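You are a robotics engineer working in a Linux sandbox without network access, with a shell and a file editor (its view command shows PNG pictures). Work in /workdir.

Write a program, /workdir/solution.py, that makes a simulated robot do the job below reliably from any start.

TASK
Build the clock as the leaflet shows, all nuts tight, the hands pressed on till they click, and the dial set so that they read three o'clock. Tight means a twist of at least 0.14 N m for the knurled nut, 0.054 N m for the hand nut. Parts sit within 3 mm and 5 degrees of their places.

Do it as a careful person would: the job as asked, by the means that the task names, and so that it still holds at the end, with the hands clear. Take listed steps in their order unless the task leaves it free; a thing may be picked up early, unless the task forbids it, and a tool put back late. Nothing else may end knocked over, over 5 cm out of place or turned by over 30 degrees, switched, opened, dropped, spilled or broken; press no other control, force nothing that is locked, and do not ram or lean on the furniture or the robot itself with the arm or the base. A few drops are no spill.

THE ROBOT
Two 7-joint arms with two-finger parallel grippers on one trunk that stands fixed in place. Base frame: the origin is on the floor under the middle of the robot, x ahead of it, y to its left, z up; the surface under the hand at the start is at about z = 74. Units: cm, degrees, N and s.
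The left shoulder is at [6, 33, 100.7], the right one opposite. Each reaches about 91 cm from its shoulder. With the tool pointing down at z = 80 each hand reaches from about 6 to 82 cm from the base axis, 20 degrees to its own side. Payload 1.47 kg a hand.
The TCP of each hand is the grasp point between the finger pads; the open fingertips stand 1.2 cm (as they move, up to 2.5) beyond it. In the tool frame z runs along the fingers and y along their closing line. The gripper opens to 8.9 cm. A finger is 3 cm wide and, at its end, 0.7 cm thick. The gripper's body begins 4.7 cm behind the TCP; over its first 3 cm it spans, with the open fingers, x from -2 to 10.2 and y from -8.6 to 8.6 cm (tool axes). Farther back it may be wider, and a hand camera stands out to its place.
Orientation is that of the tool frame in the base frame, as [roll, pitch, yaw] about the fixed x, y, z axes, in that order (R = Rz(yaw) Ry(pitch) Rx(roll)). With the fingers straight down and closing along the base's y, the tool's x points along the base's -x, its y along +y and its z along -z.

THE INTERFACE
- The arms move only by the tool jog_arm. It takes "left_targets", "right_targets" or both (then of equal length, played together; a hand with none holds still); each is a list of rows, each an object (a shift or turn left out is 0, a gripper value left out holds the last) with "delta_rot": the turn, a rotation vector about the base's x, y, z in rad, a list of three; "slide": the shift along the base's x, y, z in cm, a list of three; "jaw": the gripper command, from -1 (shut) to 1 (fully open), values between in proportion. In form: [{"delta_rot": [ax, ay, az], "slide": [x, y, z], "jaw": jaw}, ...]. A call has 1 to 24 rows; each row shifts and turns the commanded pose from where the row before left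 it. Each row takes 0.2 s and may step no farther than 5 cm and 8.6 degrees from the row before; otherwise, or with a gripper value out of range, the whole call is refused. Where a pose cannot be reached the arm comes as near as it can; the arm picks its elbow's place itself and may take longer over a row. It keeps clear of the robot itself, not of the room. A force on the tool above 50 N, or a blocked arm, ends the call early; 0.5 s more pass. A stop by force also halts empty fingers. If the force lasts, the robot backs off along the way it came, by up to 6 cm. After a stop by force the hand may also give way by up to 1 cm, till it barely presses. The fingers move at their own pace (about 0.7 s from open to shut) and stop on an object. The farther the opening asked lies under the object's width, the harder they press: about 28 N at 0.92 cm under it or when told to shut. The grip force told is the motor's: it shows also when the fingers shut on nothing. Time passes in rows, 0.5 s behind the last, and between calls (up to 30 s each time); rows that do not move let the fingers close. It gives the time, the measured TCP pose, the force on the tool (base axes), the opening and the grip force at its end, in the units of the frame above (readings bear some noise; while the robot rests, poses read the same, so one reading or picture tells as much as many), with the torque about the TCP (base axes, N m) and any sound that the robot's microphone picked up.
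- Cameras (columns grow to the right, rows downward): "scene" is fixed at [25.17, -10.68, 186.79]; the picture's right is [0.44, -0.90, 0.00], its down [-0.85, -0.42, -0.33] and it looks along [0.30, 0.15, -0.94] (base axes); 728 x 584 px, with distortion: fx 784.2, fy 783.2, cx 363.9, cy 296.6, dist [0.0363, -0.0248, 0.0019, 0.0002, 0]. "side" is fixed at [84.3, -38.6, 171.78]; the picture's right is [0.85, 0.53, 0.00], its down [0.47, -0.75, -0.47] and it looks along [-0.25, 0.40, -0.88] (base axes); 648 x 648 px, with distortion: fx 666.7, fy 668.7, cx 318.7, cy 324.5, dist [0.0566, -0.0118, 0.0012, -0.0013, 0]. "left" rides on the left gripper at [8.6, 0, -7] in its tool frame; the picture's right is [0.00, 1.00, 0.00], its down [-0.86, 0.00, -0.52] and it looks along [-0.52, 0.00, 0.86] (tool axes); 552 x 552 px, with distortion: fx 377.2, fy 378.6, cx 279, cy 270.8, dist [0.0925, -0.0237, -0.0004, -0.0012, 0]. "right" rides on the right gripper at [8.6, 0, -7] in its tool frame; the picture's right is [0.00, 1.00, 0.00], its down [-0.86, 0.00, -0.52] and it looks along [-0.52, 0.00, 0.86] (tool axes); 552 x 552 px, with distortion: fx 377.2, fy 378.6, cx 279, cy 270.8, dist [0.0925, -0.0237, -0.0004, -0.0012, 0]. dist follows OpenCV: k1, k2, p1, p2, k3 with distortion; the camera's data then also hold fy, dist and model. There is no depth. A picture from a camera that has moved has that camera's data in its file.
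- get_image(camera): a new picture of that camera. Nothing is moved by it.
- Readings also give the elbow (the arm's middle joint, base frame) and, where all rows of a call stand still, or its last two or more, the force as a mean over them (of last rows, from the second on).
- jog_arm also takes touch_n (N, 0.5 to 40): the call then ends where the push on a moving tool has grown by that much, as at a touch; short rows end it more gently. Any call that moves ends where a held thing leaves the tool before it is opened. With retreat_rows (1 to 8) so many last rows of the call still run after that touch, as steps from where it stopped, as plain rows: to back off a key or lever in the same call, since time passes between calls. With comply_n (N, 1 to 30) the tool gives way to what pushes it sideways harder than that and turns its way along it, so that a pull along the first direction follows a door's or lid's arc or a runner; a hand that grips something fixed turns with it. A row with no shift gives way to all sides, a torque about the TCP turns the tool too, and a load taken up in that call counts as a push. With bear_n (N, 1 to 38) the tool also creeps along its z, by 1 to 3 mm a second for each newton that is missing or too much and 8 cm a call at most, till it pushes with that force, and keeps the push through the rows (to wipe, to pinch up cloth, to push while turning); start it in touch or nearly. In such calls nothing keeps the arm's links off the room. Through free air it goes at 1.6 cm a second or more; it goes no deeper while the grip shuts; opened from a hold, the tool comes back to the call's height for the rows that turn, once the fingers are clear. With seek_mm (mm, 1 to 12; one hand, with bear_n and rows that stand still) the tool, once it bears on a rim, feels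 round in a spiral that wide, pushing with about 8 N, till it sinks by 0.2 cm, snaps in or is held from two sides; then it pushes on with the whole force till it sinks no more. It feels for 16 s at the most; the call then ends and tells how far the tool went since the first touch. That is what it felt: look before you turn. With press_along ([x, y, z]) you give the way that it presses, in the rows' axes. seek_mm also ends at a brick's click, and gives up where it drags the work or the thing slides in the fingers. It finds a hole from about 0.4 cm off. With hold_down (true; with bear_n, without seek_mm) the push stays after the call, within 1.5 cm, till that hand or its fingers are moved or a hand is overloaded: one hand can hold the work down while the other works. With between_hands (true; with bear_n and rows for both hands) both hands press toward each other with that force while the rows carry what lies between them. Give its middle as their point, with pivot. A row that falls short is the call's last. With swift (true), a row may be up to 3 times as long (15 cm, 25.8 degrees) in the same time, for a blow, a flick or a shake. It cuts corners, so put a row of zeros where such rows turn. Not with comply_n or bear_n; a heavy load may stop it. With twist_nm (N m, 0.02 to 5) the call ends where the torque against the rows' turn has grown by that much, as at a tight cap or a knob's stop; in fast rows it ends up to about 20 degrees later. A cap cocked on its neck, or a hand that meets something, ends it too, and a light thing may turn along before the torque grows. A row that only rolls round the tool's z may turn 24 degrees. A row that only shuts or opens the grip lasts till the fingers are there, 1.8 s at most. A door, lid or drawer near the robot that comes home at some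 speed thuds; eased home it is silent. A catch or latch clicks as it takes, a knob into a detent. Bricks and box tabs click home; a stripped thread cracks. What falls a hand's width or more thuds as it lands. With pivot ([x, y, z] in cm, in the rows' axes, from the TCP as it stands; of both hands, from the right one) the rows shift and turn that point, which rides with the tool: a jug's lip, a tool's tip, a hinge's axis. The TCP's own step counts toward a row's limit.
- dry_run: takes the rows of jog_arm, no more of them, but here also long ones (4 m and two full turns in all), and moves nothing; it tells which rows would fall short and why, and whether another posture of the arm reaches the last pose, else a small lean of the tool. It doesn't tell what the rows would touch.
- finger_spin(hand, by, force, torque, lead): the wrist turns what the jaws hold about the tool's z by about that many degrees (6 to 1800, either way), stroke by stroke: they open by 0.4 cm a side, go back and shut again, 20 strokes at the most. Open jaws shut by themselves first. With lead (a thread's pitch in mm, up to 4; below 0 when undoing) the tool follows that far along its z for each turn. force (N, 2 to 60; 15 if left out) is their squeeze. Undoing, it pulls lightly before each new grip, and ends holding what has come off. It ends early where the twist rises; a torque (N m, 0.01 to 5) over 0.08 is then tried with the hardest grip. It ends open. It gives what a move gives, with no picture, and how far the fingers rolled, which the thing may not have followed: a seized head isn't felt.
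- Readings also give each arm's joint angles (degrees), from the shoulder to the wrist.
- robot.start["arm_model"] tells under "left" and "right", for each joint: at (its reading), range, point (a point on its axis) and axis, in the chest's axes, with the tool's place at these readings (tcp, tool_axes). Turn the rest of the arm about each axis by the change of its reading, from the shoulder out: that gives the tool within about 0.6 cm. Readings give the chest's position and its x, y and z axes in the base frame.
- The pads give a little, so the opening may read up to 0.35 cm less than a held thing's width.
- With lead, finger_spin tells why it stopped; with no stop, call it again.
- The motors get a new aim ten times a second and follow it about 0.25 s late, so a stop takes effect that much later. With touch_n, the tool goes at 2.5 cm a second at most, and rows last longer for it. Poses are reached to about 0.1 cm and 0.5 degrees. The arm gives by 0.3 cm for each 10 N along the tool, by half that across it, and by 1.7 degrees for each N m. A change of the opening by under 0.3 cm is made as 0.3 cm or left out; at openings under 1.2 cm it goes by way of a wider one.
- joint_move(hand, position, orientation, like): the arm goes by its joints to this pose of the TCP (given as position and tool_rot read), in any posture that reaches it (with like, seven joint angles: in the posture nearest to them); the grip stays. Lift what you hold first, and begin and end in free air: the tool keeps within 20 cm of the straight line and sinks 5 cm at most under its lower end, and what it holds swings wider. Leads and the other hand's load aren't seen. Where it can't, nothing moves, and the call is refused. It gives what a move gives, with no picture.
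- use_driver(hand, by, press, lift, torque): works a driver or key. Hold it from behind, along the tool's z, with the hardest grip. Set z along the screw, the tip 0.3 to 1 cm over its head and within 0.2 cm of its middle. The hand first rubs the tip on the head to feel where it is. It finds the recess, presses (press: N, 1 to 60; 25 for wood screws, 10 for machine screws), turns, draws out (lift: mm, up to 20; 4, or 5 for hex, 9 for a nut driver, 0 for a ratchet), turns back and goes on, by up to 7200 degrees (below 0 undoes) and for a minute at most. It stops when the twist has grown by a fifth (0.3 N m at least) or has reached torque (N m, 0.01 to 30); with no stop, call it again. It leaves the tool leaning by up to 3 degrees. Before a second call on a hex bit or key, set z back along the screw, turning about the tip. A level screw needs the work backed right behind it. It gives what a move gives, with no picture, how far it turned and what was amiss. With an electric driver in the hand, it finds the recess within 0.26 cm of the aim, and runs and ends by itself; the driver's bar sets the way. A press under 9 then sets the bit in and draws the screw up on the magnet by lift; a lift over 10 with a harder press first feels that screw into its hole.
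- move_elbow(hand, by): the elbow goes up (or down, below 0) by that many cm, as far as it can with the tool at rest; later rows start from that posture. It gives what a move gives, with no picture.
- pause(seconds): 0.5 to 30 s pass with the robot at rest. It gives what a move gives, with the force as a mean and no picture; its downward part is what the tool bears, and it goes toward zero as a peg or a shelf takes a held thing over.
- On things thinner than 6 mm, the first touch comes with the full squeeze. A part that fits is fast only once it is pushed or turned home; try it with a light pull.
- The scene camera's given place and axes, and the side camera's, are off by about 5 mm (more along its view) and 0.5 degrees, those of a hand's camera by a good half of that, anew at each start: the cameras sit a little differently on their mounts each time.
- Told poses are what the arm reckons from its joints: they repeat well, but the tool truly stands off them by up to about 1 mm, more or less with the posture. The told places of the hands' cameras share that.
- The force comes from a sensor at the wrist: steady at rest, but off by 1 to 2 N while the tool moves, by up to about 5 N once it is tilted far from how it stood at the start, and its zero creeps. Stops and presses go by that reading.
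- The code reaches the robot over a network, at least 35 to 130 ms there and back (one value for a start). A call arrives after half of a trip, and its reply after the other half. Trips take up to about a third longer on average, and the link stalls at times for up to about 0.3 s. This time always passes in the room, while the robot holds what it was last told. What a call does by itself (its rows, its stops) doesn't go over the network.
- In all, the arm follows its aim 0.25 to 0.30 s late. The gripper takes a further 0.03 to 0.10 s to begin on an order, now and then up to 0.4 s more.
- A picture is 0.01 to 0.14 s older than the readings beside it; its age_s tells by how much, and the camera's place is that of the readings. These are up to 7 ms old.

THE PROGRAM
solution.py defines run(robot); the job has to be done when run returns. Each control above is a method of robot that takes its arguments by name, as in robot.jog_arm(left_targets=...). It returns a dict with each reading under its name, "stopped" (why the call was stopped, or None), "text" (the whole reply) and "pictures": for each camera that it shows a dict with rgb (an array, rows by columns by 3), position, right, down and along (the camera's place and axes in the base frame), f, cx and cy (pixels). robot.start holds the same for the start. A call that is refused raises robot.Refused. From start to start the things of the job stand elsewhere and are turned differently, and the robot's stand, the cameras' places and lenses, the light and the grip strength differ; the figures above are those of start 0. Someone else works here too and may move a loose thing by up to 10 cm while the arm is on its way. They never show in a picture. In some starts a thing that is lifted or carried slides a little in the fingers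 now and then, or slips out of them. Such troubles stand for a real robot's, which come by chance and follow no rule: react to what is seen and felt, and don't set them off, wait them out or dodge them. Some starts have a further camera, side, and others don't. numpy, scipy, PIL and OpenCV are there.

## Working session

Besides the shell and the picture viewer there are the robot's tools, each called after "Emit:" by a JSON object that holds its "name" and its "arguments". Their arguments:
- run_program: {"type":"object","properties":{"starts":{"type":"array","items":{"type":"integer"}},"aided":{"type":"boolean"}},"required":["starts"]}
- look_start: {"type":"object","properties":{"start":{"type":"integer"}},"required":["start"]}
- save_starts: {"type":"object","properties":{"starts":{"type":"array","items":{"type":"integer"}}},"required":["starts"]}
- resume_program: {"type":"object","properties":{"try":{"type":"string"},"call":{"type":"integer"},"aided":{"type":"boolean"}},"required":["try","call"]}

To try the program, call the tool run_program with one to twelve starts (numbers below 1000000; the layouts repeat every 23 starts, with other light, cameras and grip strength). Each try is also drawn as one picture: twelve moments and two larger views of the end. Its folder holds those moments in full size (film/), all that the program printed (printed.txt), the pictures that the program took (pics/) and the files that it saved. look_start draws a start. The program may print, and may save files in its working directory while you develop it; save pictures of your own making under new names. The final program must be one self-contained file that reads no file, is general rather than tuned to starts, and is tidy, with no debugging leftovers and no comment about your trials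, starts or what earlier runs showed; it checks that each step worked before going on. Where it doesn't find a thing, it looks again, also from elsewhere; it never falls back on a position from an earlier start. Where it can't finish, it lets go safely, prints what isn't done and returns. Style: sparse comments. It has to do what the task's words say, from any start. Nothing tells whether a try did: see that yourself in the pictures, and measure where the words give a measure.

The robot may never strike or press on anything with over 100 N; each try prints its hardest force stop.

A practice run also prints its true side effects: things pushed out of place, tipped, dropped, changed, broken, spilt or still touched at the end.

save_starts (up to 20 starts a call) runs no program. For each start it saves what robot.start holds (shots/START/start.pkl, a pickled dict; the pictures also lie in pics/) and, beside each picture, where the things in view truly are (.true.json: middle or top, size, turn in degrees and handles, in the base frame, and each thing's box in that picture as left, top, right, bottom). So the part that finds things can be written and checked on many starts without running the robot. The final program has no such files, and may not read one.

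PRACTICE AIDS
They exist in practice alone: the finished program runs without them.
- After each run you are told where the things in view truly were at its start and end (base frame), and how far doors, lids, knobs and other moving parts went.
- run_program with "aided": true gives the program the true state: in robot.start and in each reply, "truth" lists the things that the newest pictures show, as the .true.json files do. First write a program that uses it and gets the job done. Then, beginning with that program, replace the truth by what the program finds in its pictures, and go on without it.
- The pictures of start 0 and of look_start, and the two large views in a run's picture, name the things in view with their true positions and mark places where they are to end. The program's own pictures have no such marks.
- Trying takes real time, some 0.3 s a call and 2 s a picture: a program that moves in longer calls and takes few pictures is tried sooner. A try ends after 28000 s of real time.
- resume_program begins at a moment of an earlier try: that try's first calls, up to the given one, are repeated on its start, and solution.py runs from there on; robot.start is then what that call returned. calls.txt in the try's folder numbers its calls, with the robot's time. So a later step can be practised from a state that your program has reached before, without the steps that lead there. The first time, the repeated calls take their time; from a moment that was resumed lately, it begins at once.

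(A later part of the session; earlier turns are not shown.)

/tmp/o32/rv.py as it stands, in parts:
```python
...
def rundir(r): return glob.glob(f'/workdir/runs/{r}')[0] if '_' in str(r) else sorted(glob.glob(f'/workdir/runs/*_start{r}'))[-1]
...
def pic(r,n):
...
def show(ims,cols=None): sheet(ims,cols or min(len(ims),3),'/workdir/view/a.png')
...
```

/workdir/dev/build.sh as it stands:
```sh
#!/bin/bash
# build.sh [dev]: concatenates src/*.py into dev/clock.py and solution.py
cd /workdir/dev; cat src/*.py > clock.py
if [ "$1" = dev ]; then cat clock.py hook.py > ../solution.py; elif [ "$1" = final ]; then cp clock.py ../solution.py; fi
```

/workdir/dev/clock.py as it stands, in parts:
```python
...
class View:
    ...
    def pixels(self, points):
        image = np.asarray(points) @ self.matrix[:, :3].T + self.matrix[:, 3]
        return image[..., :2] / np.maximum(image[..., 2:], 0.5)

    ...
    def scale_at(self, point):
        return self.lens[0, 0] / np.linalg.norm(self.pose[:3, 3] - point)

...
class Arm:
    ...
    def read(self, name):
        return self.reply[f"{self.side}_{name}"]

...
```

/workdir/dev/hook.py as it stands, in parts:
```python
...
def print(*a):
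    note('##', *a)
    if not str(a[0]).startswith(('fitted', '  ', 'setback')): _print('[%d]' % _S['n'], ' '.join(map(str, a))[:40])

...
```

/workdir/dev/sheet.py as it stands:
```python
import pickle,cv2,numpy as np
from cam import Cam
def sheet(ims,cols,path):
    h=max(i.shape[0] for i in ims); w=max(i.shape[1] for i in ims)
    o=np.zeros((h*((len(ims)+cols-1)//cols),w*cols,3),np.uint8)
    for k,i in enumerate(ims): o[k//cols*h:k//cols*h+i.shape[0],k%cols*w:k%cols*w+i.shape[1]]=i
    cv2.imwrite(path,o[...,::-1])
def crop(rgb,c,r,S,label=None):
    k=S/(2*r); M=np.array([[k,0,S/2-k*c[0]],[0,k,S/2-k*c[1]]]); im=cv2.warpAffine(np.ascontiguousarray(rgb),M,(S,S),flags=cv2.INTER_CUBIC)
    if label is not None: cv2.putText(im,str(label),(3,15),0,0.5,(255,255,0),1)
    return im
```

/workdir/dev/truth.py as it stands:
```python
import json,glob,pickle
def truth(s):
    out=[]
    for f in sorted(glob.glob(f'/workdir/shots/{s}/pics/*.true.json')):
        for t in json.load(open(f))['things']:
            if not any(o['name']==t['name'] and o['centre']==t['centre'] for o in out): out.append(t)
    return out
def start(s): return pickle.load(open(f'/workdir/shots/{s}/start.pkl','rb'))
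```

```bash
cd /workdir/dev; cat src/f_plan.py
```

```text
# ---------------------------------------------------------------- grasps

@dataclass
class Grip:
    """Where the fingers take a part: on a band of its round wall, from low to high above its foot."""
    width: float
    low: float
    high: float
    steepest: float = 0     # the lean of the tool with which the part may still be fitted
    facing: float = None    # the side of the part that should be turned to the camera
    offset: float = 0       # from the part's axis, along the closing line
    slack: float = 1.5

    @property
    def opening(self):
        return self.width + self.slack


GRIPS = {
    "barrel": Grip(1.2, 2.7, 4.2, 10), "centre wheel": Grip(1.2, 2.7, 4.2, 10),
    "copper wheel": Grip(1.2, 2.8, 4.2, 10), "escape wheel": Grip(1.2, 3.15, 4.2, 10),
    "anchor": Grip(1.2, 3.15, 4.2, 10, facing=-90), "front plate": Grip(1.4, 0.6, 1.7, 10, facing=90),
    "knurled nut": Grip(2.17, 0.25, 1.2), "hand nut": Grip(1.65, 0.25, 1.05), "bell": Grip(4.74, 0.1, 0.5, 10),
    "chapter ring": Grip(2.59, -0.4, 0.3, 30, offset=4.52),
    "hour hand": Grip(1.42, 0.35, 1.0, facing=0), "minute hand": Grip(1.42, 0.35, 1.0, facing=90),
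}
# Where a part may be pinched, only to be turned or moved: width, height, distance from the axis, bearing.
UPPER_HUB = (1.2, 3.6)
WAISTS = {
    "barrel": [(5.44, 0.35), (4.3, 1.0), UPPER_HUB], "centre wheel": [(4.4, 1.8), (1.55, 0.6), UPPER_HUB],
    "copper wheel": [(3.76, 2.25), (1.55, 0.8), UPPER_HUB], "escape wheel": [(3.16, 2.77), (1.55, 1.0), UPPER_HUB],
    "anchor": [(1.2, 1.2), UPPER_HUB, (0.5, 2.8, 1.7, -36.4), (0.5, 2.8, 1.7, -143.6)],
    "bell": [(4.74, 0.3)], "knurled nut": [(2.17, 0.5)], "hand nut": [(1.65, 0.4)],
    **{hand: [(1.42, 0.3), (1.42, 0.75)] for hand in HANDS},
}
# The same between two faces: thickness, height, distance from the axis.
FACES = {
    "barrel": [(1.38, 0.7, 1.9)], "knurled nut": [(1.2, 0.6, 0.5)], "hand nut": [(1.08, 0.54, 0.4)],
    **{kind: [(4.2, 2.1, 0.2)] for kind in HUBS[1:]}, **{hand: [(1.0, 0.5, 0.3)] for hand in HANDS},
}
AZIMUTHS = 24
PITCHES = (0, 10, -10, 20, -20, 30, -30, 40, -40, 50, -50, 60, 70)
RELEASE_LEANS = (0, 30, 45, 55, 62, 70, -20, -28, -35, -42)
# The lean up to which a part that is let go falls onto its foot, and that beyond which it falls onto its head.
STEADY = {kind: 7 if kind in HUBS[1:] else 52 if kind in HANDS else 38 for kind in GRIPS} | {"bell": 59}
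CAPSIZING = {kind: 104 for kind in NUTS + HANDS} | {"bell": 59}


@dataclass(eq=False)
class Load(Thing):
    """A part in the fingers, with its pose in the tool's frame."""
    grip: Grip = None
    origin: np.ndarray = None   # the tool's pose where the part was taken
    gauged: np.ndarray = None   # its pose when the view was taken
    view: View = None

    @property
    def pitch(self):
        return pitches_of(inverse(self.pose))


def azimuths(thing, count):
    uphill = np.degrees(np.arctan2(thing.pose[2, 1], thing.pose[2, 0])) if tilt(thing.pose) > 25 else 0
    return uphill + np.arange(count) * 360 / count


def grasps(thing):
    """The tool's poses in the part's frame, with a small cost for each."""
    grip, shape = GRIPS[thing.kind], thing.shape
    low = max(grip.low, TABLE + 0.06 - thing.pose[2, 3]) if tilt(thing.pose) < 5 else grip.low
    poses, costs = [], []
    for pitch, aside in [(pitch, 0) for pitch in PITCHES] + [(0, 0.9), (0, -0.9)]:
        # The finger's lowest corner stays at the band's foot, and the pad still covers the band's upper half.
        angle, band = np.radians(abs(pitch)), 0.65 * (grip.high - low)
        behind = min(1.58, band * (np.cos(angle) - 0.55) / np.sin(angle)) if pitch else 0
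        side = np.sign(pitch)
        finger = shift(aside - side * behind, 0, low) @ aimed(0, pitch) @ shift(side * 1.58, 0, -tip(grip.width))
        for azimuth in azimuths(thing, AZIMUTHS):
            away = 0 if grip.facing is None else abs(wrap(azimuth - grip.facing, shape.period)) / shape.period
            for offset in {grip.offset, -grip.offset}:
                poses.append(turn(Z, azimuth) @ shift(y=offset) @ finger)
                costs.append(1.5 * away + 1.5 * (pitch > 60) + 4 * abs(aside))
    return grip, np.array(poses), np.array(costs)


def pinches(thing, cramped):
    """Yields sets like that of grasps, from all round each place where the part may be pinched."""
    all_round = thing.shape.period or tilt(thing.pose) > 150
    bearings = azimuths(thing, 2 * AZIMUTHS if cramped else AZIMUTHS if all_round else 2)
    for width, height, *arm in WAISTS.get(thing.kind, []):
        waist = turn(Z, arm[1]) @ shift(arm[0], 0, height) if arm else shift(z=height)
        yield pinch(thing, width, [waist @ turn(Z, bearing) for bearing in ((0, 180) if arm else bearings)], cramped)
    for width, height, distance in FACES.get(thing.kind, []) if cramped else []:
        yield pinch(thing, width, [turn(Z, bearing) @ shift(distance, 0, height) @ turn(X, side)
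                                   for bearing in bearings[::6] for side in (90, -90)], cramped)


def pinch(thing, width, lines, cramped):
    """The holds that close along the y axis of one of these poses, wherever the part itself is not in the way."""
    pads = np.array([(0, 0.9), (0, 0.5), (0.95, 0.45), (-0.95, 0.45), (1.25, 0.55), (-1.25, 0.55), (1.25, 0.4), (-1.25, 0.4)]
                    + cramped * [(0, 0.25), (1.35, 0.25), (-1.35, 0.25), (1.35, 1.2), (-1.35, 1.2)])
    approaches = np.array([line @ aimed(0, pitch) for line in lines for pitch in range(-170, 181, 10)])
    approaches = approaches[approaches[:, :, 2] @ thing.pose[2] < -0.3]
    poses = (approaches[:, None] @ [shift(aside, 0, depth - tip(width)) for aside, depth in pads]).reshape(-1, 4, 4)
    costs = np.tile(2 + pads[:, 0] ** 2 - np.minimum(0.9, pads[:, 1]), len(approaches))
    costs += 4 * np.abs(poses[:, :, 1] @ thing.pose[2])
    x, y, z = np.moveaxis((thing.shape.cloud - poses[:, None, :3, 3]) @ poses[:, :3, :3], -1, 0)
    free = ~((z < -3.8) | (np.abs(x) < 1.78) & (np.abs(y) > width / 2 + 0.16) & (z < tip(width) + 0.2)).any(1)
    return Grip(width, 0, 0.3, slack=0.8 if cramped else 1.5), poses[free], costs[free]


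def pitches_of(holds):
    """How far the tool is pitched against the part's axis in each hold."""
    return np.round(np.degrees(np.arctan2(holds[..., 2, 0], -holds[..., 2, 2])), 3)


def releases(kind, grip, holds):
    """Ways to put a part down with each hold, best first: the trouble that is left, the tool's lean and its height."""
    leans = np.c_[np.clip(pitches_of(holds), -52, 74), np.tile(RELEASE_LEANS, (len(holds), 1))]
    distinct = np.unique(leans)
    tools = np.reshape([aimed(0, lean) for lean in distinct], (-1, 4, 4))[np.searchsorted(distinct, leans)]
    parts = tools @ np.linalg.inv(holds)[:, None]
    feet = (parts[..., 2, :3] @ SHAPES[kind].hull.T).min(-1) + parts[..., 2, 3]
    falls = np.maximum(0, feet - lowest_point(tools, swept_boxes(grip.width, grip.opening)) + 0.12)
    tilts = np.degrees(np.arccos(parts[..., 2, 2].clip(-1, 1)))
    if kind in HUBS[1:]:
        # A slender part does not land on its foot from any height.
        tilts = np.maximum(tilts, 90 * (falls > 1.0))
    trouble = np.select([tilts <= STEADY[kind], tilts <= CAPSIZING.get(kind, 180)],
                        [2 * tilts / STEADY[kind], 10 + tilts / 12], 40 - tilts / 30)
    order = np.argsort(trouble + 4 * falls, kind="stable")
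    return np.take_along_axis(np.dstack([trouble + falls, leans, TABLE + falls - feet]), order[..., None], 1)


def swept_boxes(closed, opened):
    """One half of the gripper as it shuts, with a margin round its body."""
    fingers = np.stack([finger_boxes(closed)[:4, 0], finger_boxes(opened)[:4, 1]], 1)
    fingers[0, 1, 2] = tip(closed)
    return np.vstack([fingers, BODY_BOXES + [[-0.6], [0.6]]])


def lowest_point(tools, boxes):
    corners = corners_of(np.vstack([boxes, boxes * [1, -1, 1]])).reshape(-1, 3)
    return (tools[..., 2, :3] @ corners.T).min(-1) + tools[..., 2, 3]


def clearance(tool, wrist, boxes, cloud):
    """How near the gripper comes to the cloud; below 0.1 is too near."""
    lowest = lowest_point(tool, boxes)
    if wrist[2] < TABLE + 7.5:
        return 0.0
    cloud = cloud[cloud[:, 2] > lowest - 0.07]
    if (np.sum((cloud - wrist) ** 2, 1) < 7 ** 2).any():
        return 0.0
    points = apply(inverse(tool), cloud)
    points[:, 1] = np.abs(points[:, 1])
    points = points[((points < boxes.max((0, 1)) + 1.5) & (points > boxes.min((0, 1)) - 1.5)).all(1)]
    outside = np.maximum(np.maximum(boxes[:, :1] - points, points - boxes[:, 1:]), 0)
    return float(np.sqrt(np.min(np.sum(outside ** 2, 2), initial=2.25)))


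def tool_costs(arm, other, tools, beside, boxes, cloud):
    """How awkward each tool pose is; infinite unless it and the poses beside it are reached and free."""
    costs = np.full(len(tools), np.inf)
    use = np.flatnonzero((lowest_point(tools, boxes) > TABLE + 0.03) & other.leaves_free(tools))
    if not len(use):
        return costs
    reached, angles, wrists = arm.reach(np.vstack([poses[use] for poses in (tools, *beside)]))
    elbows = angles[:, 3].reshape(-1, len(use)).min(0)
    for i in np.flatnonzero(reached.reshape(-1, len(use)).all(0)):
        gap = clearance(tools[use[i]], wrists[i], boxes, cloud)
        if gap > 0.1:
            posture = (angles[i, 6] / 160) ** 4 + max(0, 50 - elbows[i]) / 20 + np.interp(angles[i, 5], (10, 30), (2.5, 0))
            costs[use[i]] = 4 * (1 - gap / 1.5) ** 3 + posture
    return costs


def curve(start, goal, swing, bulge):
    """Closely spaced poses at height 0 that bend to one side while the tool swings about the vertical."""
    rest = rotation_between(start, turn(Z, -swing) @ goal)
    way = (goal - start)[:2, 3]
    length = np.linalg.norm(way)
    count = int(1.3 * max(np.hypot(length, 3 * bulge) / 3.5, np.hypot(swing, np.degrees(np.linalg.norm(rest))) / 8)) + 2
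    shares = np.cumsum(np.r_[0, easing(count)])
    path = np.array([turn(Z, swing * share) @ frame(rotation=Rotation.from_rotvec(rest * share).as_matrix())
                     @ frame(rotation=start[:3, :3]) for share in shares])
    aside = np.array([-way[1], way[0]]) * bulge / max(length, 1.0)
    path[:, :2, 3] = start[:2, 3] + np.outer(shares, way) + np.outer(4 * shares * (1 - shares), aside)
    return path


def low_path(arm, other, goal, cloud, ground):
    """Poses that take the load to the goal just over the cloud, round bulky things and mostly over the bare table."""
    start, load = arm.pose, arm.held
    heights = np.maximum(cv2.dilate(height_map(cloud), np.ones((5, 5))), TABLE + 1.0) + 1.2
    perils = 8 * cv2.blur(1.0 - ground.bare, (7, 7), borderType=cv2.BORDER_REPLICATE)
    boxes = np.vstack([finger_boxes(load.grip.width), BODY_BOXES])
    body = np.vstack([load.cloud()[::3]] + [at_height(grid(span(x0, x1, 2), span(y0, y1, 2)), z)
                                            for (x0, y0, _), (x1, y1, z) in boxes])
    yaw = wrap(np.degrees(np.arctan2(goal[1, 1], goal[0, 1]) - np.arctan2(start[1, 1], start[0, 1])))
    options = []
    for swing in (yaw, yaw - np.copysign(360, yaw)):
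        for bulge in (0, 6, -6, 12, -12, 19, -19):
            path = curve(start, goal, swing, bulge)
            points = body @ path[:, :3, :3].transpose(0, 2, 1) + path[:, None, :3, 3]
            needed = (heights[cell_index(points)] - points[..., 2]).max(1)
            needed[[0, -1]] = np.maximum(needed[[0, -1]], (start[2, 3], goal[2, 3]))
            rows = np.arange(len(path))
            path[:, 2, 3] = (needed - 1.8 * np.maximum(0, np.abs(rows - rows[:, None]) - 1)).max(1)
            falls = points[..., 2].min(1) + path[:, 2, 3] - TABLE
            options.append((np.sum(falls + perils[cell_index(path[:, :3, 3])]), path))
    boxes = np.vstack([boxes, [[load.cloud().min(0), load.cloud().max(0)]]])
    boxes[-1, 1, 1] = np.abs(boxes[-1, :, 1]).max()
    for _, path in sorted(options, key=lambda option: option[0]):
        reached, angles, wrists = arm.reach(path)
        over_table = path[:, 0, 3] > min(30, start[0, 3], goal[0, 3]) - 0.5
        if ((reached & over_table & other.leaves_free(path)).all() and np.abs(np.diff(angles, axis=0)).max() < 30
                and all(clearance(tool, wrist, boxes, ground.bulky) > 0.3 for tool, wrist in zip(path[2:-2], wrists[2:]))):
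            return path
    return None
```

```bash
cd /workdir/dev; cat src/e_arm.py src/a_base.py
```

```text
# ---------------------------------------------------------------- the arms

CRUISE, POISED, LIFT = 97.0, 4.5, 3.0
UPRIGHT_REACH, FULL_REACH = 69.6, 88.0


class Setback(Exception):
    """A step went wrong in a way that a new look and a new try may mend."""


class Refusal(Setback):
    """The robot would not make a move."""


class Arm:
    """One arm: its reach, its moves, its gripper and its camera."""

    def __init__(self, robot, side):
        self.robot, self.side, self.reply = robot, side, robot.start
        model = robot.start["arm_model"][side]
        chest = frame(robot.start["chest position"], np.array(robot.start["chest axes"]).T)
        self.zero, self.limits = np.radians(model["at"]), np.radians(model["range"])
        self.points, axes = apply(chest, model["point"]), np.array(model["axis"]) @ chest[:3, :3].T
        self.axes = axes / np.linalg.norm(axes, axis=1, keepdims=True)
        self.tool = chest @ frame(model["tcp"], np.array(model["tool_axes"]).T)
        self.shoulder = self.points[1, :2]
        self.home = self.lookout(42, 43 if side == "left" else -47)
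        self.pose = self.measured()
        self.mount, self.green, self.held = None, None, None
        self.edges = CELLS[[0, -1]]

    @staticmethod
    def lookout(x, y, z=110):
        """The pose that has the camera at this place, looking straight down."""
        pose = aimed(0, 31)
        return frame(np.array([x, y, z]) - apply(pose, CAMERA[:3, 3])) @ pose

    def chain(self, angles):
        """For rows of joint angles: the tool's poses, and each joint's point and axis."""
        links, points, axes = np.tile(np.eye(4), (len(angles), 1, 1)), [], []
        for point, axis, change in zip(self.points, self.axes, (angles - self.zero).T):
            points.append(links[:, :3, :3] @ point + links[:, :3, 3])
            axes.append(links[:, :3, :3] @ axis)
            joint = np.tile(np.eye(4), (len(angles), 1, 1))
            joint[:, :3, :3] = Rotation.from_rotvec(np.outer(change, axis)).as_matrix()
            joint[:, :3, 3] = point - joint[:, :3, :3] @ point
            links = links @ joint
        return links @ self.tool, np.stack(points, 1), np.stack(axes, 1)

    def clear_of_walls(self, poses):
        """A wall may stand wherever the table ends."""
        outline = (HAND_OUTLINE @ poses[:, :3, :3].transpose(0, 2, 1) + poses[:, None, :3, 3])[..., :2]
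        return (outline < self.edges[1] - 0.5).all((1, 2)) & (outline[..., 1] > self.edges[0, 1] + 0.5).all(1)

    def may_reach(self, cells):
        inside = (cells < self.edges[1] - 3).all(1) & (cells[:, 1] > self.edges[0, 1] + 3)
        return inside & (np.linalg.norm(cells - self.shoulder, axis=1) < FULL_REACH)

    def reach(self, poses):
        """For each pose: whether it is reached with the elbow straight up, the joint angles, and the wrist."""
        poses, moving = np.array(poses), [0, 1, 3, 4, 5]
        angles = np.tile([0, 0.2, 0, 1.7, 0, 1.2, 0], (len(poses), 1))
        x, y = (poses[:, :2, 3] - self.shoulder).T
        angles[:, 0] = np.arctan2(y, x) * np.sign(self.axes[0, 2])
        for _ in range(30):
            tools, points, axes = self.chain(angles)
            along, axes, levers = tools[:, None, :3, 2], axes[:, moving], tools[:, None, :3, 3] - points[:, moving]
            error = np.c_[(poses - tools)[:, :3, 3] / 30, (poses - tools)[:, :3, 2]]
            if np.abs(error).max() < 1e-4:
                break
            slope = np.concatenate([np.cross(axes, levers) / 30, np.cross(axes, along)], 2)
            step = np.linalg.solve(slope @ slope.transpose(0, 2, 1) + 3e-4 * np.eye(5), slope @ error[..., None])[..., 0]
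            angles[:, moving] += step / np.maximum(1, np.abs(step).max(1, keepdims=True) / 0.4)
        roll = tools[:, :3, :3].transpose(0, 2, 1) @ poses[:, :3, :3]
        angles[:, 6] = np.arctan2(roll[:, 1, 0], roll[:, 0, 0]) * np.sign(self.axes[6] @ self.tool[:3, 2])
        within = ((angles > self.limits[:, 0] + 0.1) & (angles < self.limits[:, 1] - 0.1)).all(1)
        wrists = points[:, 4]
        within &= (wrists[:, 0] > 14) & (np.linalg.norm(wrists[:, :2] - self.shoulder * (1, -1), axis=1) > 27)
        within &= self.clear_of_walls(poses)
        return within & (np.abs(error).max(1) < 1e-3) & (angles[:, 3] > 0.5), np.degrees(angles), wrists

    def first_reached(self, poses):
        return next((pose for pose, reached in zip(poses, self.reach(poses)[0]) if reached), None)

    def leaves_free(self, poses):
        """Which poses of the other hand are well clear of this one while it is parked."""
        return np.linalg.norm(poses[:, :2, 3] - self.home[:2, 3], axis=1) > 23

    def standing_back(self, pose):
        """Where the camera has a good view of what the fingers are to take at this pose."""
        inward = self.shoulder - pose[:2, 3]
        inward /= np.linalg.norm(inward)
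        poses = [shift(*inward * nearer) @ pose @ shift(z=-back) for back in (11, 8) for nearer in (0, 1.5, 3, 5)]
        return next(iter(np.array(poses)[self.reach(poses)[0]]), pose @ shift(z=-POISED))

    def read(self, name):
        return self.reply[f"{self.side}_{name}"]

    def measured(self):
        return frame(self.read("position"), Rotation.from_euler("xyz", self.read("tool_rot"), degrees=True).as_matrix())

    def command(self, control, aim=None, **arguments):
        """Makes a call and tells why it stopped, if it did. A pose that was reached is known better than it reads."""
        try:
            self.reply = getattr(self.robot, control)(**arguments)
        except self.robot.Refused as refusal:
            raise Refusal(f"the {self.side} arm refused a move: {refusal}") from None
        self.pose = self.measured()
        if aim is not None and apart(aim, self.pose) < 0.2 and np.linalg.norm(rotation_between(aim, self.pose)) < 0.012:
            self.pose = aim
        stopped = self.reply["stopped"]
        if self.held and (self.read("opening") < self.held.grip.width / 2 or "left the tool" in str(stopped)):
            kind, self.held = self.held.kind, None
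            raise Setback(f"the {kind} slipped out of the fingers")
        return stopped

    def jog(self, rows, aim=None, **options):
        for part in np.array_split(rows, (len(rows) + 23) // 24):
            if stopped := self.command("jog_arm", aim, **{f"{self.side}_targets": list(part)}, **options):
                return stopped
        return None

    def glide(self, *poses, step=3.0, opening=None, **options):
        """Goes straight through the poses, easing in and out, and tells why it stopped, if it did."""
        rows = []
        for last, pose in zip((self.pose, *poses), poses):
            slide, spin = pose[:3, 3] - last[:3, 3], rotation_between(last, pose)
            count = int(1.4 * max(np.linalg.norm(slide) / step, np.degrees(np.linalg.norm(spin)) / 8)) + 1
            rows += [jog_row(slide * share, spin * share) for share in easing(count)]
        if opening is not None:
            rows[0]["jaw"] = jaw(opening)
        stopped = self.jog(rows + [{}], poses[-1], **options)
        if "left the tool" in str(stopped):
            # No part is held: the fingers only came off something that they had been touching.
            return self.glide(poses[-1], step=step, opening=opening, **options)
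        return stopped

    def follow(self, path):
        """Goes along closely spaced poses, one to a row; tells whether it got to the last."""
        if apart(self.pose, path[0]) > 0.5:
            self.go(path[0], step=2.0)
        rows = [jog_row(b[:3, 3] - a[:3, 3], rotation_between(a, b)) for a, b in zip([self.pose, *path[1:]], path[1:])]
        self.jog(rows + [{}], path[-1])
        return apart(self.pose, path[-1]) < 1 and np.linalg.norm(rotation_between(self.pose, path[-1])) < 0.05

    def go(self, *poses, **options):
        if stopped := self.glide(*poses, **options):
            raise Setback(f"the {self.side} arm did not get through: {stopped}")

    def lift(self, height, step, way=Z, **options):
        """Goes straight up, or the given way, and tells whether nothing held the tool back."""
        goal = frame(height * way) @ self.pose
        if (bearing := self.read("force")[2]) > 2:
            self.jog([jog_row(0.03 * bearing * Z)])
        return not self.glide(goal, step=step, touch_n=8, **options)

    def way_up(self, pose):
        """Two poses: straight up from this one as far as the arm goes, then at cruising height with room to turn."""
        rises = np.arange(CRUISE - pose[2, 3], 0, -1.5)
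        high = self.first_reached([shift(z=rise) @ pose for rise in (*rises, 0)])
        right, left = self.edges[:, 1] + (13, -13) - pose[1, 3]
        over = shift(0, np.clip(0, right, left), max(0, CRUISE - pose[2, 3])) @ pose
        inward = self.shoulder - over[:2, 3]
        over = self.first_reached([shift(*inward * max(0, 1 - limit / np.linalg.norm(inward))) @ over
                                   for limit in range(64, 30, -4)])
        return [pose if high is None else high] + ([] if over is None else [over])

    def rise(self):
        way = self.way_up(self.pose)
        if apart(way[-1], self.pose) > 1.5:
            self.go(*way)

    def swing(self, pose, halvings=3):
        """Goes to a pose by the joints, in shorter stages if the robot finds no way."""
        reached, angles, _ = self.reach([pose])
        if not reached[0]:
            raise Refusal(f"the {self.side} arm cannot reach a pose")
        orientation = Rotation.from_matrix(pose[:3, :3]).as_euler("xyz", degrees=True)
        way = self.chain(np.radians(np.linspace(self.read("joint angles"), angles[0], 13)))[0]
        try:
            if not self.clear_of_walls(way[1:]).all():
                raise Refusal(f"the {self.side} arm would swing beyond the table")
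            stopped = self.command("joint_move", pose, hand=self.side, position=pose[:3, 3].tolist(),
                                   orientation=orientation.tolist(), like=angles[0].tolist())
        except Refusal:
            if not halvings:
                raise
            self.swing(self.way_up(way[6])[-1], halvings - 1)
            return self.swing(pose, halvings - 1)
        if stopped:
            raise Setback(f"the {self.side} arm did not get through: {stopped}")

    def travel(self, pose, **options):
        """Goes to a pose by way of the cruising height."""
        self.rise()
        way = self.way_up(pose)
        self.swing(way[-1])
        self.go(*way[-2::-1], pose, **options)

    def park(self):
        if apart(self.pose, self.home) > 1:
            self.rise()
            self.swing(self.home)

    def grip(self, opening):
        self.jog([{"jaw": jaw(opening)}], self.pose)
        return self.read("opening")

    def picture(self):
        return self.robot.get_image(camera=self.side)["pictures"][self.side]

    def view(self, picture):
        return View(picture, self.mount, self.green, self.read("opening"), self.side)

    def look(self):
        view = self.view(self.picture())
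        self.pose = view.tool
        return view


def jaw(opening):
    return float(np.clip(2 * opening / OPEN - 1, -1, 1))


def jog_row(slide, spin=np.zeros(3)):
    return {"slide": np.array(slide, float).tolist(), "delta_rot": np.array(spin, float).tolist()}


def easing(count):
    """The shares of a way for so many rows, small at both ends."""
    shares = np.sin(np.pi * (np.arange(count) + 1) / (count + 1)) ** 0.5
    return shares / shares.sum()
"""Builds the clock kit: finds each part with the hand cameras, fits it, and checks it.

Units are cm, degrees and N. Poses are 4x4 matrices; a part's origin is the middle of its foot.
"""
from copy import copy
from dataclasses import dataclass, replace
from functools import cached_property
from itertools import islice

import cv2
import numpy as np
from scipy.optimize import linear_sum_assignment
from scipy.spatial import ConvexHull, cKDTree
from scipy.spatial.transform import Rotation

TABLE = 74.0
X, Y, Z = np.eye(3)


# ---------------------------------------------------------------- poses

def frame(position=(0, 0, 0), rotation=None):
    pose = np.eye(4)
    pose[:3, 3] = position
    if rotation is not None:
        pose[:3, :3] = rotation
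    return pose


def shift(x=0.0, y=0.0, z=0.0):
    return frame((x, y, z))


def turn(axis, degrees):
    x, y, z = axis
    cross = np.array([[0, -z, y], [z, 0, -x], [-y, x, 0]])
    angle = np.radians(degrees)
    return frame(rotation=np.eye(3) + np.sin(angle) * cross + (1 - np.cos(angle)) * cross @ cross)


def inverse(pose):
    return frame(-pose[:3, 3] @ pose[:3, :3], pose[:3, :3].T)


def apply(pose, points):
    return np.asarray(points, float) @ pose[:3, :3].T + pose[:3, 3]


def heading(pose):
    return np.degrees(np.arctan2(pose[1, 0] - pose[0, 1], pose[0, 0] + pose[1, 1]))


def tilt(pose):
    return np.degrees(np.arccos(np.clip(pose[2, 2], -1, 1)))


def wrap(degrees, period=360):
    return (degrees + period / 2) % period - period / 2


def apart(a, b):
    return float(np.linalg.norm(a[:3, 3] - b[:3, 3]))


def rotation_between(a, b):
    return Rotation.from_matrix(b[:3, :3] @ a[:3, :3].T).as_rotvec()


def aimed(yaw, pitch=0.0):
    """The tool pointing down with its camera toward yaw; pitch lifts the camera's side."""
    return turn(Z, yaw) @ turn(Y, -pitch) @ turn(X, 180)


def grid(xs, ys):
    return np.stack(np.meshgrid(xs, ys, indexing="ij"), -1).reshape(-1, 2)


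def at_height(points, z):
    return np.c_[points, np.full(len(points), z)]


def span(low, high, step):
    return np.linspace(low, high, max(2, int(np.ceil((high - low) / step)) + 1))
```

```bash
cd /workdir/dev; cat > cfg.json <<'E'
{"right": [[["copper wheel", [0, 0, -1]], ["centre wheel", [0, 0, -1]]], [["centre wheel", [0, 0, -1]], ["escape wheel", [0, 0, -1]]], [["copper wheel", [0, 0, -1]], ["barrel", [0, 0, -1]]]]}
E
rm -rf /tmp/claims; ./build.sh dev
```

```text
(no output)
```

Emit:
{"name": "run_program", "arguments": {"starts": [228,229,230], "aided": true}}

```text
start 228: the program ran to its end; ended at 1455 s after 685 calls; force stops 0; side effects: none; picture: runs/036_start228/film.png
truly, at the start (base frame, cm): clock plinth middle [54.1, -8.9, 79.7], turned 13.0 degrees; spring barrel middle [84.7, 9.5, 76.1], turned -88.0 degrees; centre wheel middle [80.4, 2.4, 76.1], turned -178.0 degrees; copper wheel middle [72.9, -15.7, 76.1], turned -44.0 degrees; escape wheel middle [69.5, 24.5, 77.1], turned -15.0 degrees; clock anchor middle [51.1, 8.3, 76.1], turned -65.0 degrees; front plate middle [47.3, -52.1, 75.8], turned -94.0 degrees; chapter ring middle [63.8, -35.3, 75.5], turned -102.0 degrees; clock bell middle [60.5, 26.7, 75.6], turned 97.0 degrees; knurled nut middle [34.1, -4.5, 74.6], turned 144.0 degrees; knurled nut middle [73.8, -53.6, 74.6], turned -64.0 degrees; hour hand middle [42.5, 13.3, 74.5], turned -22.0 degrees; minute hand middle [80.8, 32.6, 74.5], turned -68.0 degrees; hand nut middle [50.9, -21.6, 74.5], turned -25.0 degrees; plate rest middle [50.5, -38.4, 74.7], turned -97.0 degrees; ring rest middle [63.8, -35.3, 74.7], turned -88.0 degrees
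truly, at the end (base frame, cm): clock plinth middle [54.1, -8.9, 79.7], turned 13.0 degrees; spring barrel middle [84.7, 9.5, 76.1], turned -88.0 degrees; centre wheel middle [38.9, 3.1, 76.1], turned -31.0 degrees; copper wheel middle [72.9, -15.7, 76.1], turned -44.0 degrees; escape wheel middle [45.4, -20.5, 75.9], turned 116.0 degrees; clock anchor middle [51.1, 8.3, 76.1], turned -65.0 degrees; front plate middle [47.3, -52.1, 75.8], turned -94.0 degrees; chapter ring middle [63.8, -35.3, 75.5], turned -102.0 degrees; clock bell middle [60.5, 26.7, 75.6], turned 97.0 degrees; knurled nut middle [34.1, -4.5, 74.6], turned 144.0 degrees; knurled nut middle [73.8, -53.6, 74.6], turned -64.0 degrees; hour hand middle [42.5, 13.3, 74.5], turned -22.0 degrees; minute hand middle [80.8, 32.6, 74.5], turned -68.0 degrees; hand nut middle [50.9, -21.6, 74.5], turned -25.0 degrees; plate rest middle [50.5, -38.4, 74.7], turned -97.0 degrees; ring rest middle [63.8, -35.3, 74.7], turned -88.0 degrees
truly, parts that move: casket lid turns from 0 (shut) to 100 (open) degrees: -0 at the start, -0 to -0 on the way, -0 at the end
centre wheel want 180 got [46, 124, 180] -> ok t46 calls 173-289 []
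escape wheel want 180 got [133, 133, 133, 133] -> FAIL calls 475-654 ['d the escape wheel', 'sped where it lies', 'd the escape wheel', 'd the escape wheel', ' where it was seen']
calls 684 pics 237 sim 1454s cpu 569s mem 341MB

start 229: the program ran to its end; ended at 882 s after 502 calls; force stops 0; side effects: none; picture: runs/036_start229/film.png
truly, at the start (base frame, cm): clock plinth middle [58.6, 4.7, 79.7], turned -82.0 degrees; spring barrel middle [72.1, 33.2, 76.1], turned -160.0 degrees; centre wheel middle [60.8, 23.5, 77.1], turned -106.0 degrees; copper wheel middle [31.3, 14.2, 76.1], turned 124.0 degrees; escape wheel middle [70.0, 21.8, 76.1], turned -165.0 degrees; clock anchor middle [43.0, 13.2, 76.1], turned 96.0 degrees; front plate middle [51.5, -23.4, 76.0], turned -32.0 degrees; chapter ring middle [67.2, -23.9, 75.5], turned -86.0 degrees; clock bell middle [67.2, 51.5, 74.9], turned -124.0 degrees; knurled nut middle [41.1, 4.3, 74.6], turned 30.0 degrees; knurled nut middle [41.8, -2.7, 74.6], turned 145.0 degrees; hour hand middle [40.1, 43.8, 74.5], turned 172.0 degrees; minute hand middle [54.2, 48.9, 74.5], turned -146.0 degrees; hand nut middle [73.7, 6.5, 74.5], turned -102.0 degrees; knurled nut middle [56.0, -38.1, 74.6], turned 153.0 degrees; wheel board middle [56.1, 31.0, 75.2], turned -90.0 degrees
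truly, at the end (base frame, cm): clock plinth middle [58.6, 4.7, 79.7], turned -82.0 degrees; spring barrel middle [39.2, 23.8, 76.1], turned -126.0 degrees; centre wheel middle [60.8, 23.5, 77.1], turned -106.0 degrees; copper wheel middle [32.9, 0.0, 76.1], turned 60.0 degrees; escape wheel middle [70.0, 21.8, 76.1], turned -165.0 degrees; clock anchor middle [43.0, 13.2, 76.1], turned 96.0 degrees; front plate middle [51.5, -23.4, 76.0], turned -32.0 degrees; chapter ring middle [67.2, -23.9, 75.5], turned -86.0 degrees; clock bell middle [67.2, 51.5, 74.9], turned -124.0 degrees; knurled nut middle [41.1, 4.3, 74.6], turned 30.0 degrees; knurled nut middle [41.8, -2.7, 74.6], turned 145.0 degrees; hour hand middle [40.1, 43.8, 74.5], turned 172.0 degrees; minute hand middle [54.2, 48.9, 74.5], turned -146.0 degrees; hand nut middle [73.7, 6.5, 74.5], turned -102.0 degrees; knurled nut middle [56.0, -38.1, 74.6], turned 153.0 degrees; wheel board middle [56.1, 31.0, 75.2], turned -90.0 degrees
truly, parts that move: casket lid turns from 0 (shut) to 100 (open) degrees: -0 at the start, -0 to -0 on the way, -0 at the end
copper wheel want 180 got [125, 125, 125, 125] -> ok t59 calls 187-259 []
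barrel want 180 got [119, 119, 180] -> ok t1 calls 396-500 [' where it was seen']
calls 502 pics 171 sim 882s cpu 212s mem 339MB

start 230: the program ran to its end; ended at 1109 s after 616 calls; force stops 0; side effects: none; picture: runs/036_start230/film.png
truly, at the start (base frame, cm): clock plinth middle [57.6, 6.3, 79.7], turned -91.0 degrees; spring barrel middle [64.1, 54.3, 76.1], turned -141.0 degrees; centre wheel middle [41.7, 37.5, 77.1], turned -121.0 degrees; copper wheel middle [44.0, 13.1, 76.1], turned -89.0 degrees; escape wheel middle [64.1, 29.0, 76.1], turned -151.0 degrees; clock anchor middle [72.6, 54.0, 76.1], turned -81.0 degrees; front plate middle [71.4, -2.4, 74.8], turned -100.0 degrees; chapter ring middle [67.5, -21.4, 75.5], turned -131.0 degrees; clock bell middle [71.9, 12.7, 74.9], turned -38.0 degrees; knurled nut middle [74.2, 22.5, 74.6], turned 59.0 degrees; knurled nut middle [50.4, -39.2, 74.6], turned 80.0 degrees; hour hand middle [72.0, 31.4, 74.5], turned 134.0 degrees; minute hand middle [59.0, 24.7, 74.5], turned -8.0 degrees; hand nut middle [54.5, -31.0, 74.5], turned 37.0 degrees; knurled nut middle [59.6, -35.7, 74.6], turned -17.0 degrees; wheel board middle [47.1, 37.8, 75.2], turned -88.0 degrees
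truly, at the end (base frame, cm): clock plinth middle [57.6, 6.3, 79.7], turned -91.0 degrees; spring barrel middle [64.1, 54.3, 76.1], turned -141.0 degrees; centre wheel middle [42.0, 18.2, 76.1], turned -121.0 degrees; copper wheel middle [39.0, 6.1, 76.1], turned 0.0 degrees; escape wheel middle [64.1, 29.0, 76.1], turned -151.0 degrees; clock anchor middle [72.6, 54.0, 76.1], turned -81.0 degrees; front plate middle [71.4, -2.4, 74.8], turned -100.0 degrees; chapter ring middle [67.5, -21.4, 75.5], turned -131.0 degrees; clock bell middle [71.9, 12.7, 74.9], turned -38.0 degrees; knurled nut middle [74.2, 22.5, 74.6], turned 59.0 degrees; knurled nut middle [50.4, -39.2, 74.6], turned 80.0 degrees; hour hand middle [72.0, 31.4, 74.5], turned 134.0 degrees; minute hand middle [59.0, 24.7, 74.5], turned -8.0 degrees; hand nut middle [54.5, -31.0, 74.5], turned 37.0 degrees; knurled nut middle [59.6, -35.7, 74.6], turned -17.0 degrees; wheel board middle [47.1, 37.8, 75.2], turned -88.0 degrees
truly, parts that move: casket lid turns from 0 (shut) to 100 (open) degrees: -0 at the start, -0 to -0 on the way, -0 at the end
copper wheel want 180 got [59, 125, 125, 125] -> ok t58 calls 203-364 ['does not lie still', ' where it was seen']
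centre wheel want 180 got [124, 180] -> ok t45 calls 494-614 []
calls 616 pics 206 sim 1109s cpu 236s mem 340MB
```

```bash
cd /workdir/dev; cp old/final_032.py ../solution.py; grep -n -v '^   \.' ../runs/036_start228/trace.txt | awk '/SABOTAGE escape/{f=1} f{print}' | grep -v -E 'plinth|board|plate|ring at|barrel|centre w|copper|nut at|hand at|bell|anchor at' | cut -c1-200
```

```text
420:=== SABOTAGE escape wheel [ 0.  0. -1.]
421:plan_pick(0.5s): cost 35.0 left direct False w1.2+1.5 pitch -50 lean 50
429:track(0.9s): True s0.41 escape wheel at [69.61 24.39 75.  ] y0 t0 | err [ 0.12 -0.11  0.  ] y0.0 true tilt 0 foot 75.0
432:track(0.1s): True s0.34 escape wheel at [69.63 24.37 75.  ] y0 t0 | err [ 0.14 -0.13  0.  ] y0.0 true tilt 0 foot 75.0
437:gauge(0.0s): s0.07 inhand [4.02 0.   4.45] lean 50.0 escape wheel at [69.49 24.43 75.06] y-0 t0 | err [-0.01 -0.06  0.06] y0.0 true tilt 0 foot 75.0
475:survey(38.3s): 
490:   s0.40 escape wheel at [ 44.06 -19.98  74.4 ] y163 t43 | err [0.04 0.25 0.03] y0.0 true tilt 133 foot 72.6
492:plan_pick(0.5s): cost 31.3 left direct False w1.2+1.5 pitch -80 lean 37
499:track(0.7s): False s0.43 escape wheel at [ 46.93 -21.1   77.34] y171 t131 | err [-0.   -0.13  0.05] y0.0 true tilt 133 foot 72.6
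500:plan_pick(0.4s): cost 15.6 left direct False w1.6+1.5 pitch -110 lean 21
508:track(0.8s): True s0.33 escape wheel at [ 46.92 -20.96  77.35] y173 t136 | err [ 0.11 -0.04 -0.08] y0.0 true tilt 133 foot 72.6
511:track(0.1s): True s0.36 escape wheel at [ 46.93 -20.97  77.31] y174 t137 | err [ 0.12 -0.07 -0.12] y0.0 true tilt 133 foot 72.6
515:## sab setback the fingers missed the escape wheel
546:survey(34.5s): 
561:   s0.40 escape wheel at [ 44.05 -19.86  74.42] y-18 t44 | err [0.07 0.32 0.02] y0.0 true tilt 133 foot 72.6
563:plan_pick(0.5s): cost 28.1 right direct False w1.2+1.5 pitch -90 lean 46
570:track(0.6s): False s0.51 escape wheel at [ 46.93 -20.93  77.09] y176 t131 | err [ 0.01  0.08 -0.2 ] y0.0 true tilt 133 foot 72.6
571:plan_pick(0.3s): cost 17.5 right direct False w1.6+1.5 pitch -150 lean 19
579:track(0.1s): True s0.54 escape wheel at [ 46.82 -20.78  77.25] y177 t136 | err [-0.01  0.19 -0.15] y0.0 true tilt 133 foot 72.6
582:track(0.1s): True s0.56 escape wheel at [ 46.83 -20.79  77.27] y178 t135 | err [-0.01  0.16 -0.12] y0.0 true tilt 133 foot 72.6
586:## sab setback the fingers missed the escape wheel
617:survey(40.3s): 
632:   s0.46 escape wheel at [ 46.91 -20.7   77.21] y169 t131 | err [-0.03  0.26 -0.07] y0.0 true tilt 133 foot 72.6
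634:plan_pick(0.4s): cost 19.2 right direct False w1.6+1.5 pitch 140 lean 9
641:track(0.8s): True s0.27 escape wheel at [ 46.82 -20.79  77.22] y165 t131 | err [-0.09  0.25 -0.07] y0.0 true tilt 133 foot 72.6
644:## sab setback the escape wheel is not where it was seen
675:survey(38.7s): 
690:   s0.35 escape wheel at [ 43.59 -20.35  74.56] y177 t67 | err [ 0.11  0.05 -0.52] y0.0 true tilt 133 foot 72.6
692:
693:=== RECOVER escape wheel [133, 133, 133, 133] call 475
694:plan_pick(0.3s): cost 10.9 right direct True w1.2+1.5 pitch -10 lean 57
701:track(0.8s): False s0.48 escape wheel at [ 46.9  -20.81  77.39] y160 t135 | err [0.06 0.14 0.  ] y0.0 true tilt 133 foot 72.6
702:plan_pick(0.3s): cost 33.8 left direct False w1.6+1.5 pitch 110 lean 25
711:track(0.8s): True s0.44 escape wheel at [ 47.12 -20.86  77.21] y165 t131 | err [ 0.16  0.01 -0.07] y0.0 true tilt 133 foot 72.6
714:track(0.1s): True s0.45 escape wheel at [ 47.12 -20.87  77.21] y164 t131 | err [ 0.16  0.01 -0.07] y0.0 true tilt 133 foot 72.6
718:## setback the fingers missed the escape wheel
749:survey(39.8s): 
764:   s0.45 escape wheel at [ 50.57 -37.84  74.33] y82 t91 | err [  4.86 -19.33  -1.62] y0.0 true tilt 133 foot 72.6
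766:plan_pick(0.3s): None
767:plan_pick(0.4s): None
768:## setback the escape wheel cannot be grasped where it lies
795:survey(38.8s): 
810:   s0.41 escape wheel at [ 43.46 -19.97  74.48] y-16 t53 | err [-0.29  0.29 -0.17] y0.0 true tilt 133 foot 72.6
812:plan_pick(0.5s): cost 7.2 right direct True w1.2+1.5 pitch 0 lean 53
819:track(0.2s): False s0.52 escape wheel at [ 46.94 -20.77  77.21] y-9 t131 | err [-0.1   0.18 -0.06] y0.0 true tilt 133 foot 72.6
820:plan_pick(0.3s): cost 32.7 left direct False w1.6+1.5 pitch -70 lean 61
829:track(0.1s): True s0.50 escape wheel at [ 47.25 -20.86  77.22] y-1 t131 | err [ 0.18 -0.04 -0.06] y0.0 true tilt 133 foot 72.6
832:track(0.1s): True s0.46 escape wheel at [ 47.23 -20.85  77.22] y-0 t131 | err [ 0.16 -0.04 -0.06] y0.0 true tilt 133 foot 72.6
836:## setback the fingers missed the escape wheel
867:survey(47.7s): 
882:   s0.46 escape wheel at [ 46.78 -15.83  76.03] y57 t96 | err [ 0.11  3.04 -0.1 ] y0.0 true tilt 133 foot 72.6
884:plan_pick(4.5s): cost 31.3 left direct False w3.2+0.8 pitch 90 lean 23
885:plan_pick(4.9s): cost 31.3 left direct False w3.2+0.8 pitch 90 lean 23
892:track(0.7s): False s0.51 escape wheel at [ 47.11 -20.84  77.2 ] y-3 t131 | err [ 0.03 -0.06 -0.07] y0.0 true tilt 133 foot 72.6
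893:plan_pick(0.4s): cost 36.5 right direct False w1.6+1.5 pitch 150 lean 19
902:track(0.7s): True s0.34 escape wheel at [ 46.85 -20.65  77.35] y-7 t138 | err [-0.04  0.17 -0.1 ] y0.0 true tilt 133 foot 72.6
905:track(0.1s): True s0.26 escape wheel at [ 46.91 -20.61  77.29] y-6 t131 | err [-0.16  0.24  0.01] y0.0 true tilt 133 foot 72.6
909:## setback the fingers missed the escape wheel
940:survey(37.8s): 
955:   s0.43 escape wheel at [ 64.65 -36.45  77.34] y87 t67 | err [ 19.32 -13.93   2.26] y0.0 true tilt 133 foot 72.6
957:plan_pick(0.3s): cost 6.5 right direct True w1.2+1.5 pitch -10 lean 58
964:## setback the escape wheel is not where it was seen
995:survey(39.5s): 
1010:   s0.37 escape wheel at [ 45.01 -18.67  74.  ] y0 t0 | err [-0.39  1.83  0.2 ] y0.0 true tilt 133 foot 72.6
```

```bash
cd /workdir/dev; sed -n '509,515p;580,586p;712,718p;830,836p;903,909p' ../runs/036_start228/trace.txt | cut -c1-190; cat > x13.py <<'E'
from rv import *
import re
r='036_start228'; L=open(rundir(r)+'/trace.txt').read().split('\n'); ims=[]
for i in (508,511,579,582,711,714,829,832):
    n=[int(m[1]) for l in L[:i] if (m:=re.match(r'   \.(\d+) pic',l))][-1]
    v=pic(r,n); t=[t for t in v.T if t['kind']=='escape wheel'][0]; c=np.array(t['centre'])
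    ims.append(crop(v.rgb,v.pixels(c),v.scale_at(c)*5,300,str(n)))
print(t)
show(ims,4)
E
OMP_NUM_THREADS=1 python x13.py
```

```text
   .355 752s jog_a l5  p[ 44.33 -20.16  82.82] F[ 0.3 -0.2 -0.1] w3.08 J[62, 34, -6, 100, -31, 29, 70]  
   .356 pic left
track(0.1s): True s0.36 escape wheel at [ 46.93 -20.97  77.31] y174 t137 | err [ 0.12 -0.07 -0.12] y0.0 true tilt 133 foot 72.6
   .357 754s jog_a l2  p[ 44.67 -20.21  81.92] F[ 0.4 -0.1 -0.2] w3.08 J[62, 35, -6, 100, -31, 28, 70]  
   .358 756s jog_a l8 {'touch_n': 7} p[ 46.19 -20.72  78.83] F[ 0.3 -0.2 -0.1] w3.08 J[61, 41, -6, 96, -31, 26, 70]  
   .359 757s jog_a l1  p[ 46.2  -20.68  78.79] F[ 0.4 -0.3 -0.1] w1.15 J[61, 41, -6, 96, -31, 26, 70]  
## sab setback the fingers missed the escape wheel
   .403 855s jog_a r4  p[ 48.66 -21.4   82.7 ] F[0.3 0.5 0.2] w3.08 J[11, 16, 1, 120, 7, 57, 22]  
   .404 pic right
track(0.1s): True s0.56 escape wheel at [ 46.83 -20.79  77.27] y178 t135 | err [-0.01  0.16 -0.12] y0.0 true tilt 133 foot 72.6
   .405 856s jog_a r2  p[ 48.44 -21.29  81.64] F[ 0.2  0.5 -0.1] w3.08 J[11, 17, 1, 120, 7, 57, 22]  
   .406 859s jog_a r9 {'touch_n': 7} p[ 47.55 -21.14  78.28] F[0.5 0.6 0.3] w3.08 J[12, 20, 2, 123, 8, 51, 22]  
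   .407 860s jog_a r1  p[ 47.56 -21.14  78.3 ] F[0.5 0.3 0.4] w1.15 J[12, 20, 2, 123, 8, 51, 22]  
## sab setback the fingers missed the escape wheel
   .490 1050s jog_a l5  p[ 44.99 -20.29  82.87] F[ 0.6  0.1 -0.3] w3.05 J[56, 36, 1, 94, -25, 37, -115]  
   .491 pic left
track(0.1s): True s0.45 escape wheel at [ 47.12 -20.87  77.21] y164 t131 | err [ 0.16  0.01 -0.07] y0.0 true tilt 133 foot 72.6
   .492 1051s jog_a l2  p[ 45.31 -20.5   81.96] F[0.6 0.5 0. ] w3.05 J[57, 38, 0, 93, -26, 37, -114]  
   .493 1054s jog_a l8 {'touch_n': 7} p[ 46.56 -20.72  78.75] F[ 1.2 -1.5  0.2] w3.05 J[56, 43, 0, 91, -27, 34, -113]  
   .494 1055s jog_a l1  p[ 46.56 -20.72  78.73] F[ 0.8  0.3 -0.1] w1.15 J[56, 43, 0, 90, -27, 34, -113]  
## setback the fingers missed the escape wheel
   .565 1217s jog_a l5  p[ 41.49 -19.59  80.76] F[0.7 0.1 0.2] w3.00 J[68, 36, 0, 109, -100, 47, 143]  
   .566 pic left
track(0.1s): True s0.46 escape wheel at [ 47.23 -20.85  77.22] y-0 t131 | err [ 0.16 -0.04 -0.06] y0.0 true tilt 133 foot 72.6
   .567 1219s jog_a l2  p[ 42.32 -19.69  80.33] F[ 0.8 -0.4 -0.1] w3.00 J[67, 37, -1, 108, -100, 46, 143]  
   .568 1221s jog_a l8 {'touch_n': 7} p[ 45.3  -20.34  78.65] F[ 0.9 -0.2  0. ] w3.00 J[65, 42, -2, 102, -102, 44, 143]  
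   .569 1222s jog_a l1  p[ 45.29 -20.34  78.66] F[ 0.9 -0.1  0.3] w1.15 J[65, 42, -2, 102, -102, 44, 143]  
## setback the fingers missed the escape wheel
   .614 1327s jog_a r5  p[ 46.57 -20.98  83.16] F[0.2 1.1 0. ] w3.08 J[9, 11, 5, 126, 6, 54, -162]  
   .615 pic right
track(0.1s): True s0.26 escape wheel at [ 46.91 -20.61  77.29] y-6 t131 | err [-0.16  0.24  0.01] y0.0 true tilt 133 foot 72.6
   .616 1329s jog_a r3  p[ 47.   -20.74  82.18] F[ 0.3  1.1 -0.2] w3.08 J[12, 17, 1, 120, 8, 61, -164]  
   .617 1331s jog_a r9 {'touch_n': 7} p[ 45.87 -20.6   78.87] F[ 0.3  0.7 -0.2] w3.08 J[12, 19, 2, 123, 9, 55, -164]  
   .618 1332s jog_a r1  p[ 45.89 -20.6   78.89] F[0.6 0.6 0. ] w1.15 J[12, 19, 2, 123, 8, 55, -164]  
## setback the fingers missed the escape wheel
{'name': 'escape wheel', 'centre': [45.5, -20.6, 75.9], 'size': [3.5, 3.5, 4.2], 'yaw': 114.0, 'tilt': 133, 'foot_top_z': [72.6, 79.1], 'kind': 'escape wheel'}
```

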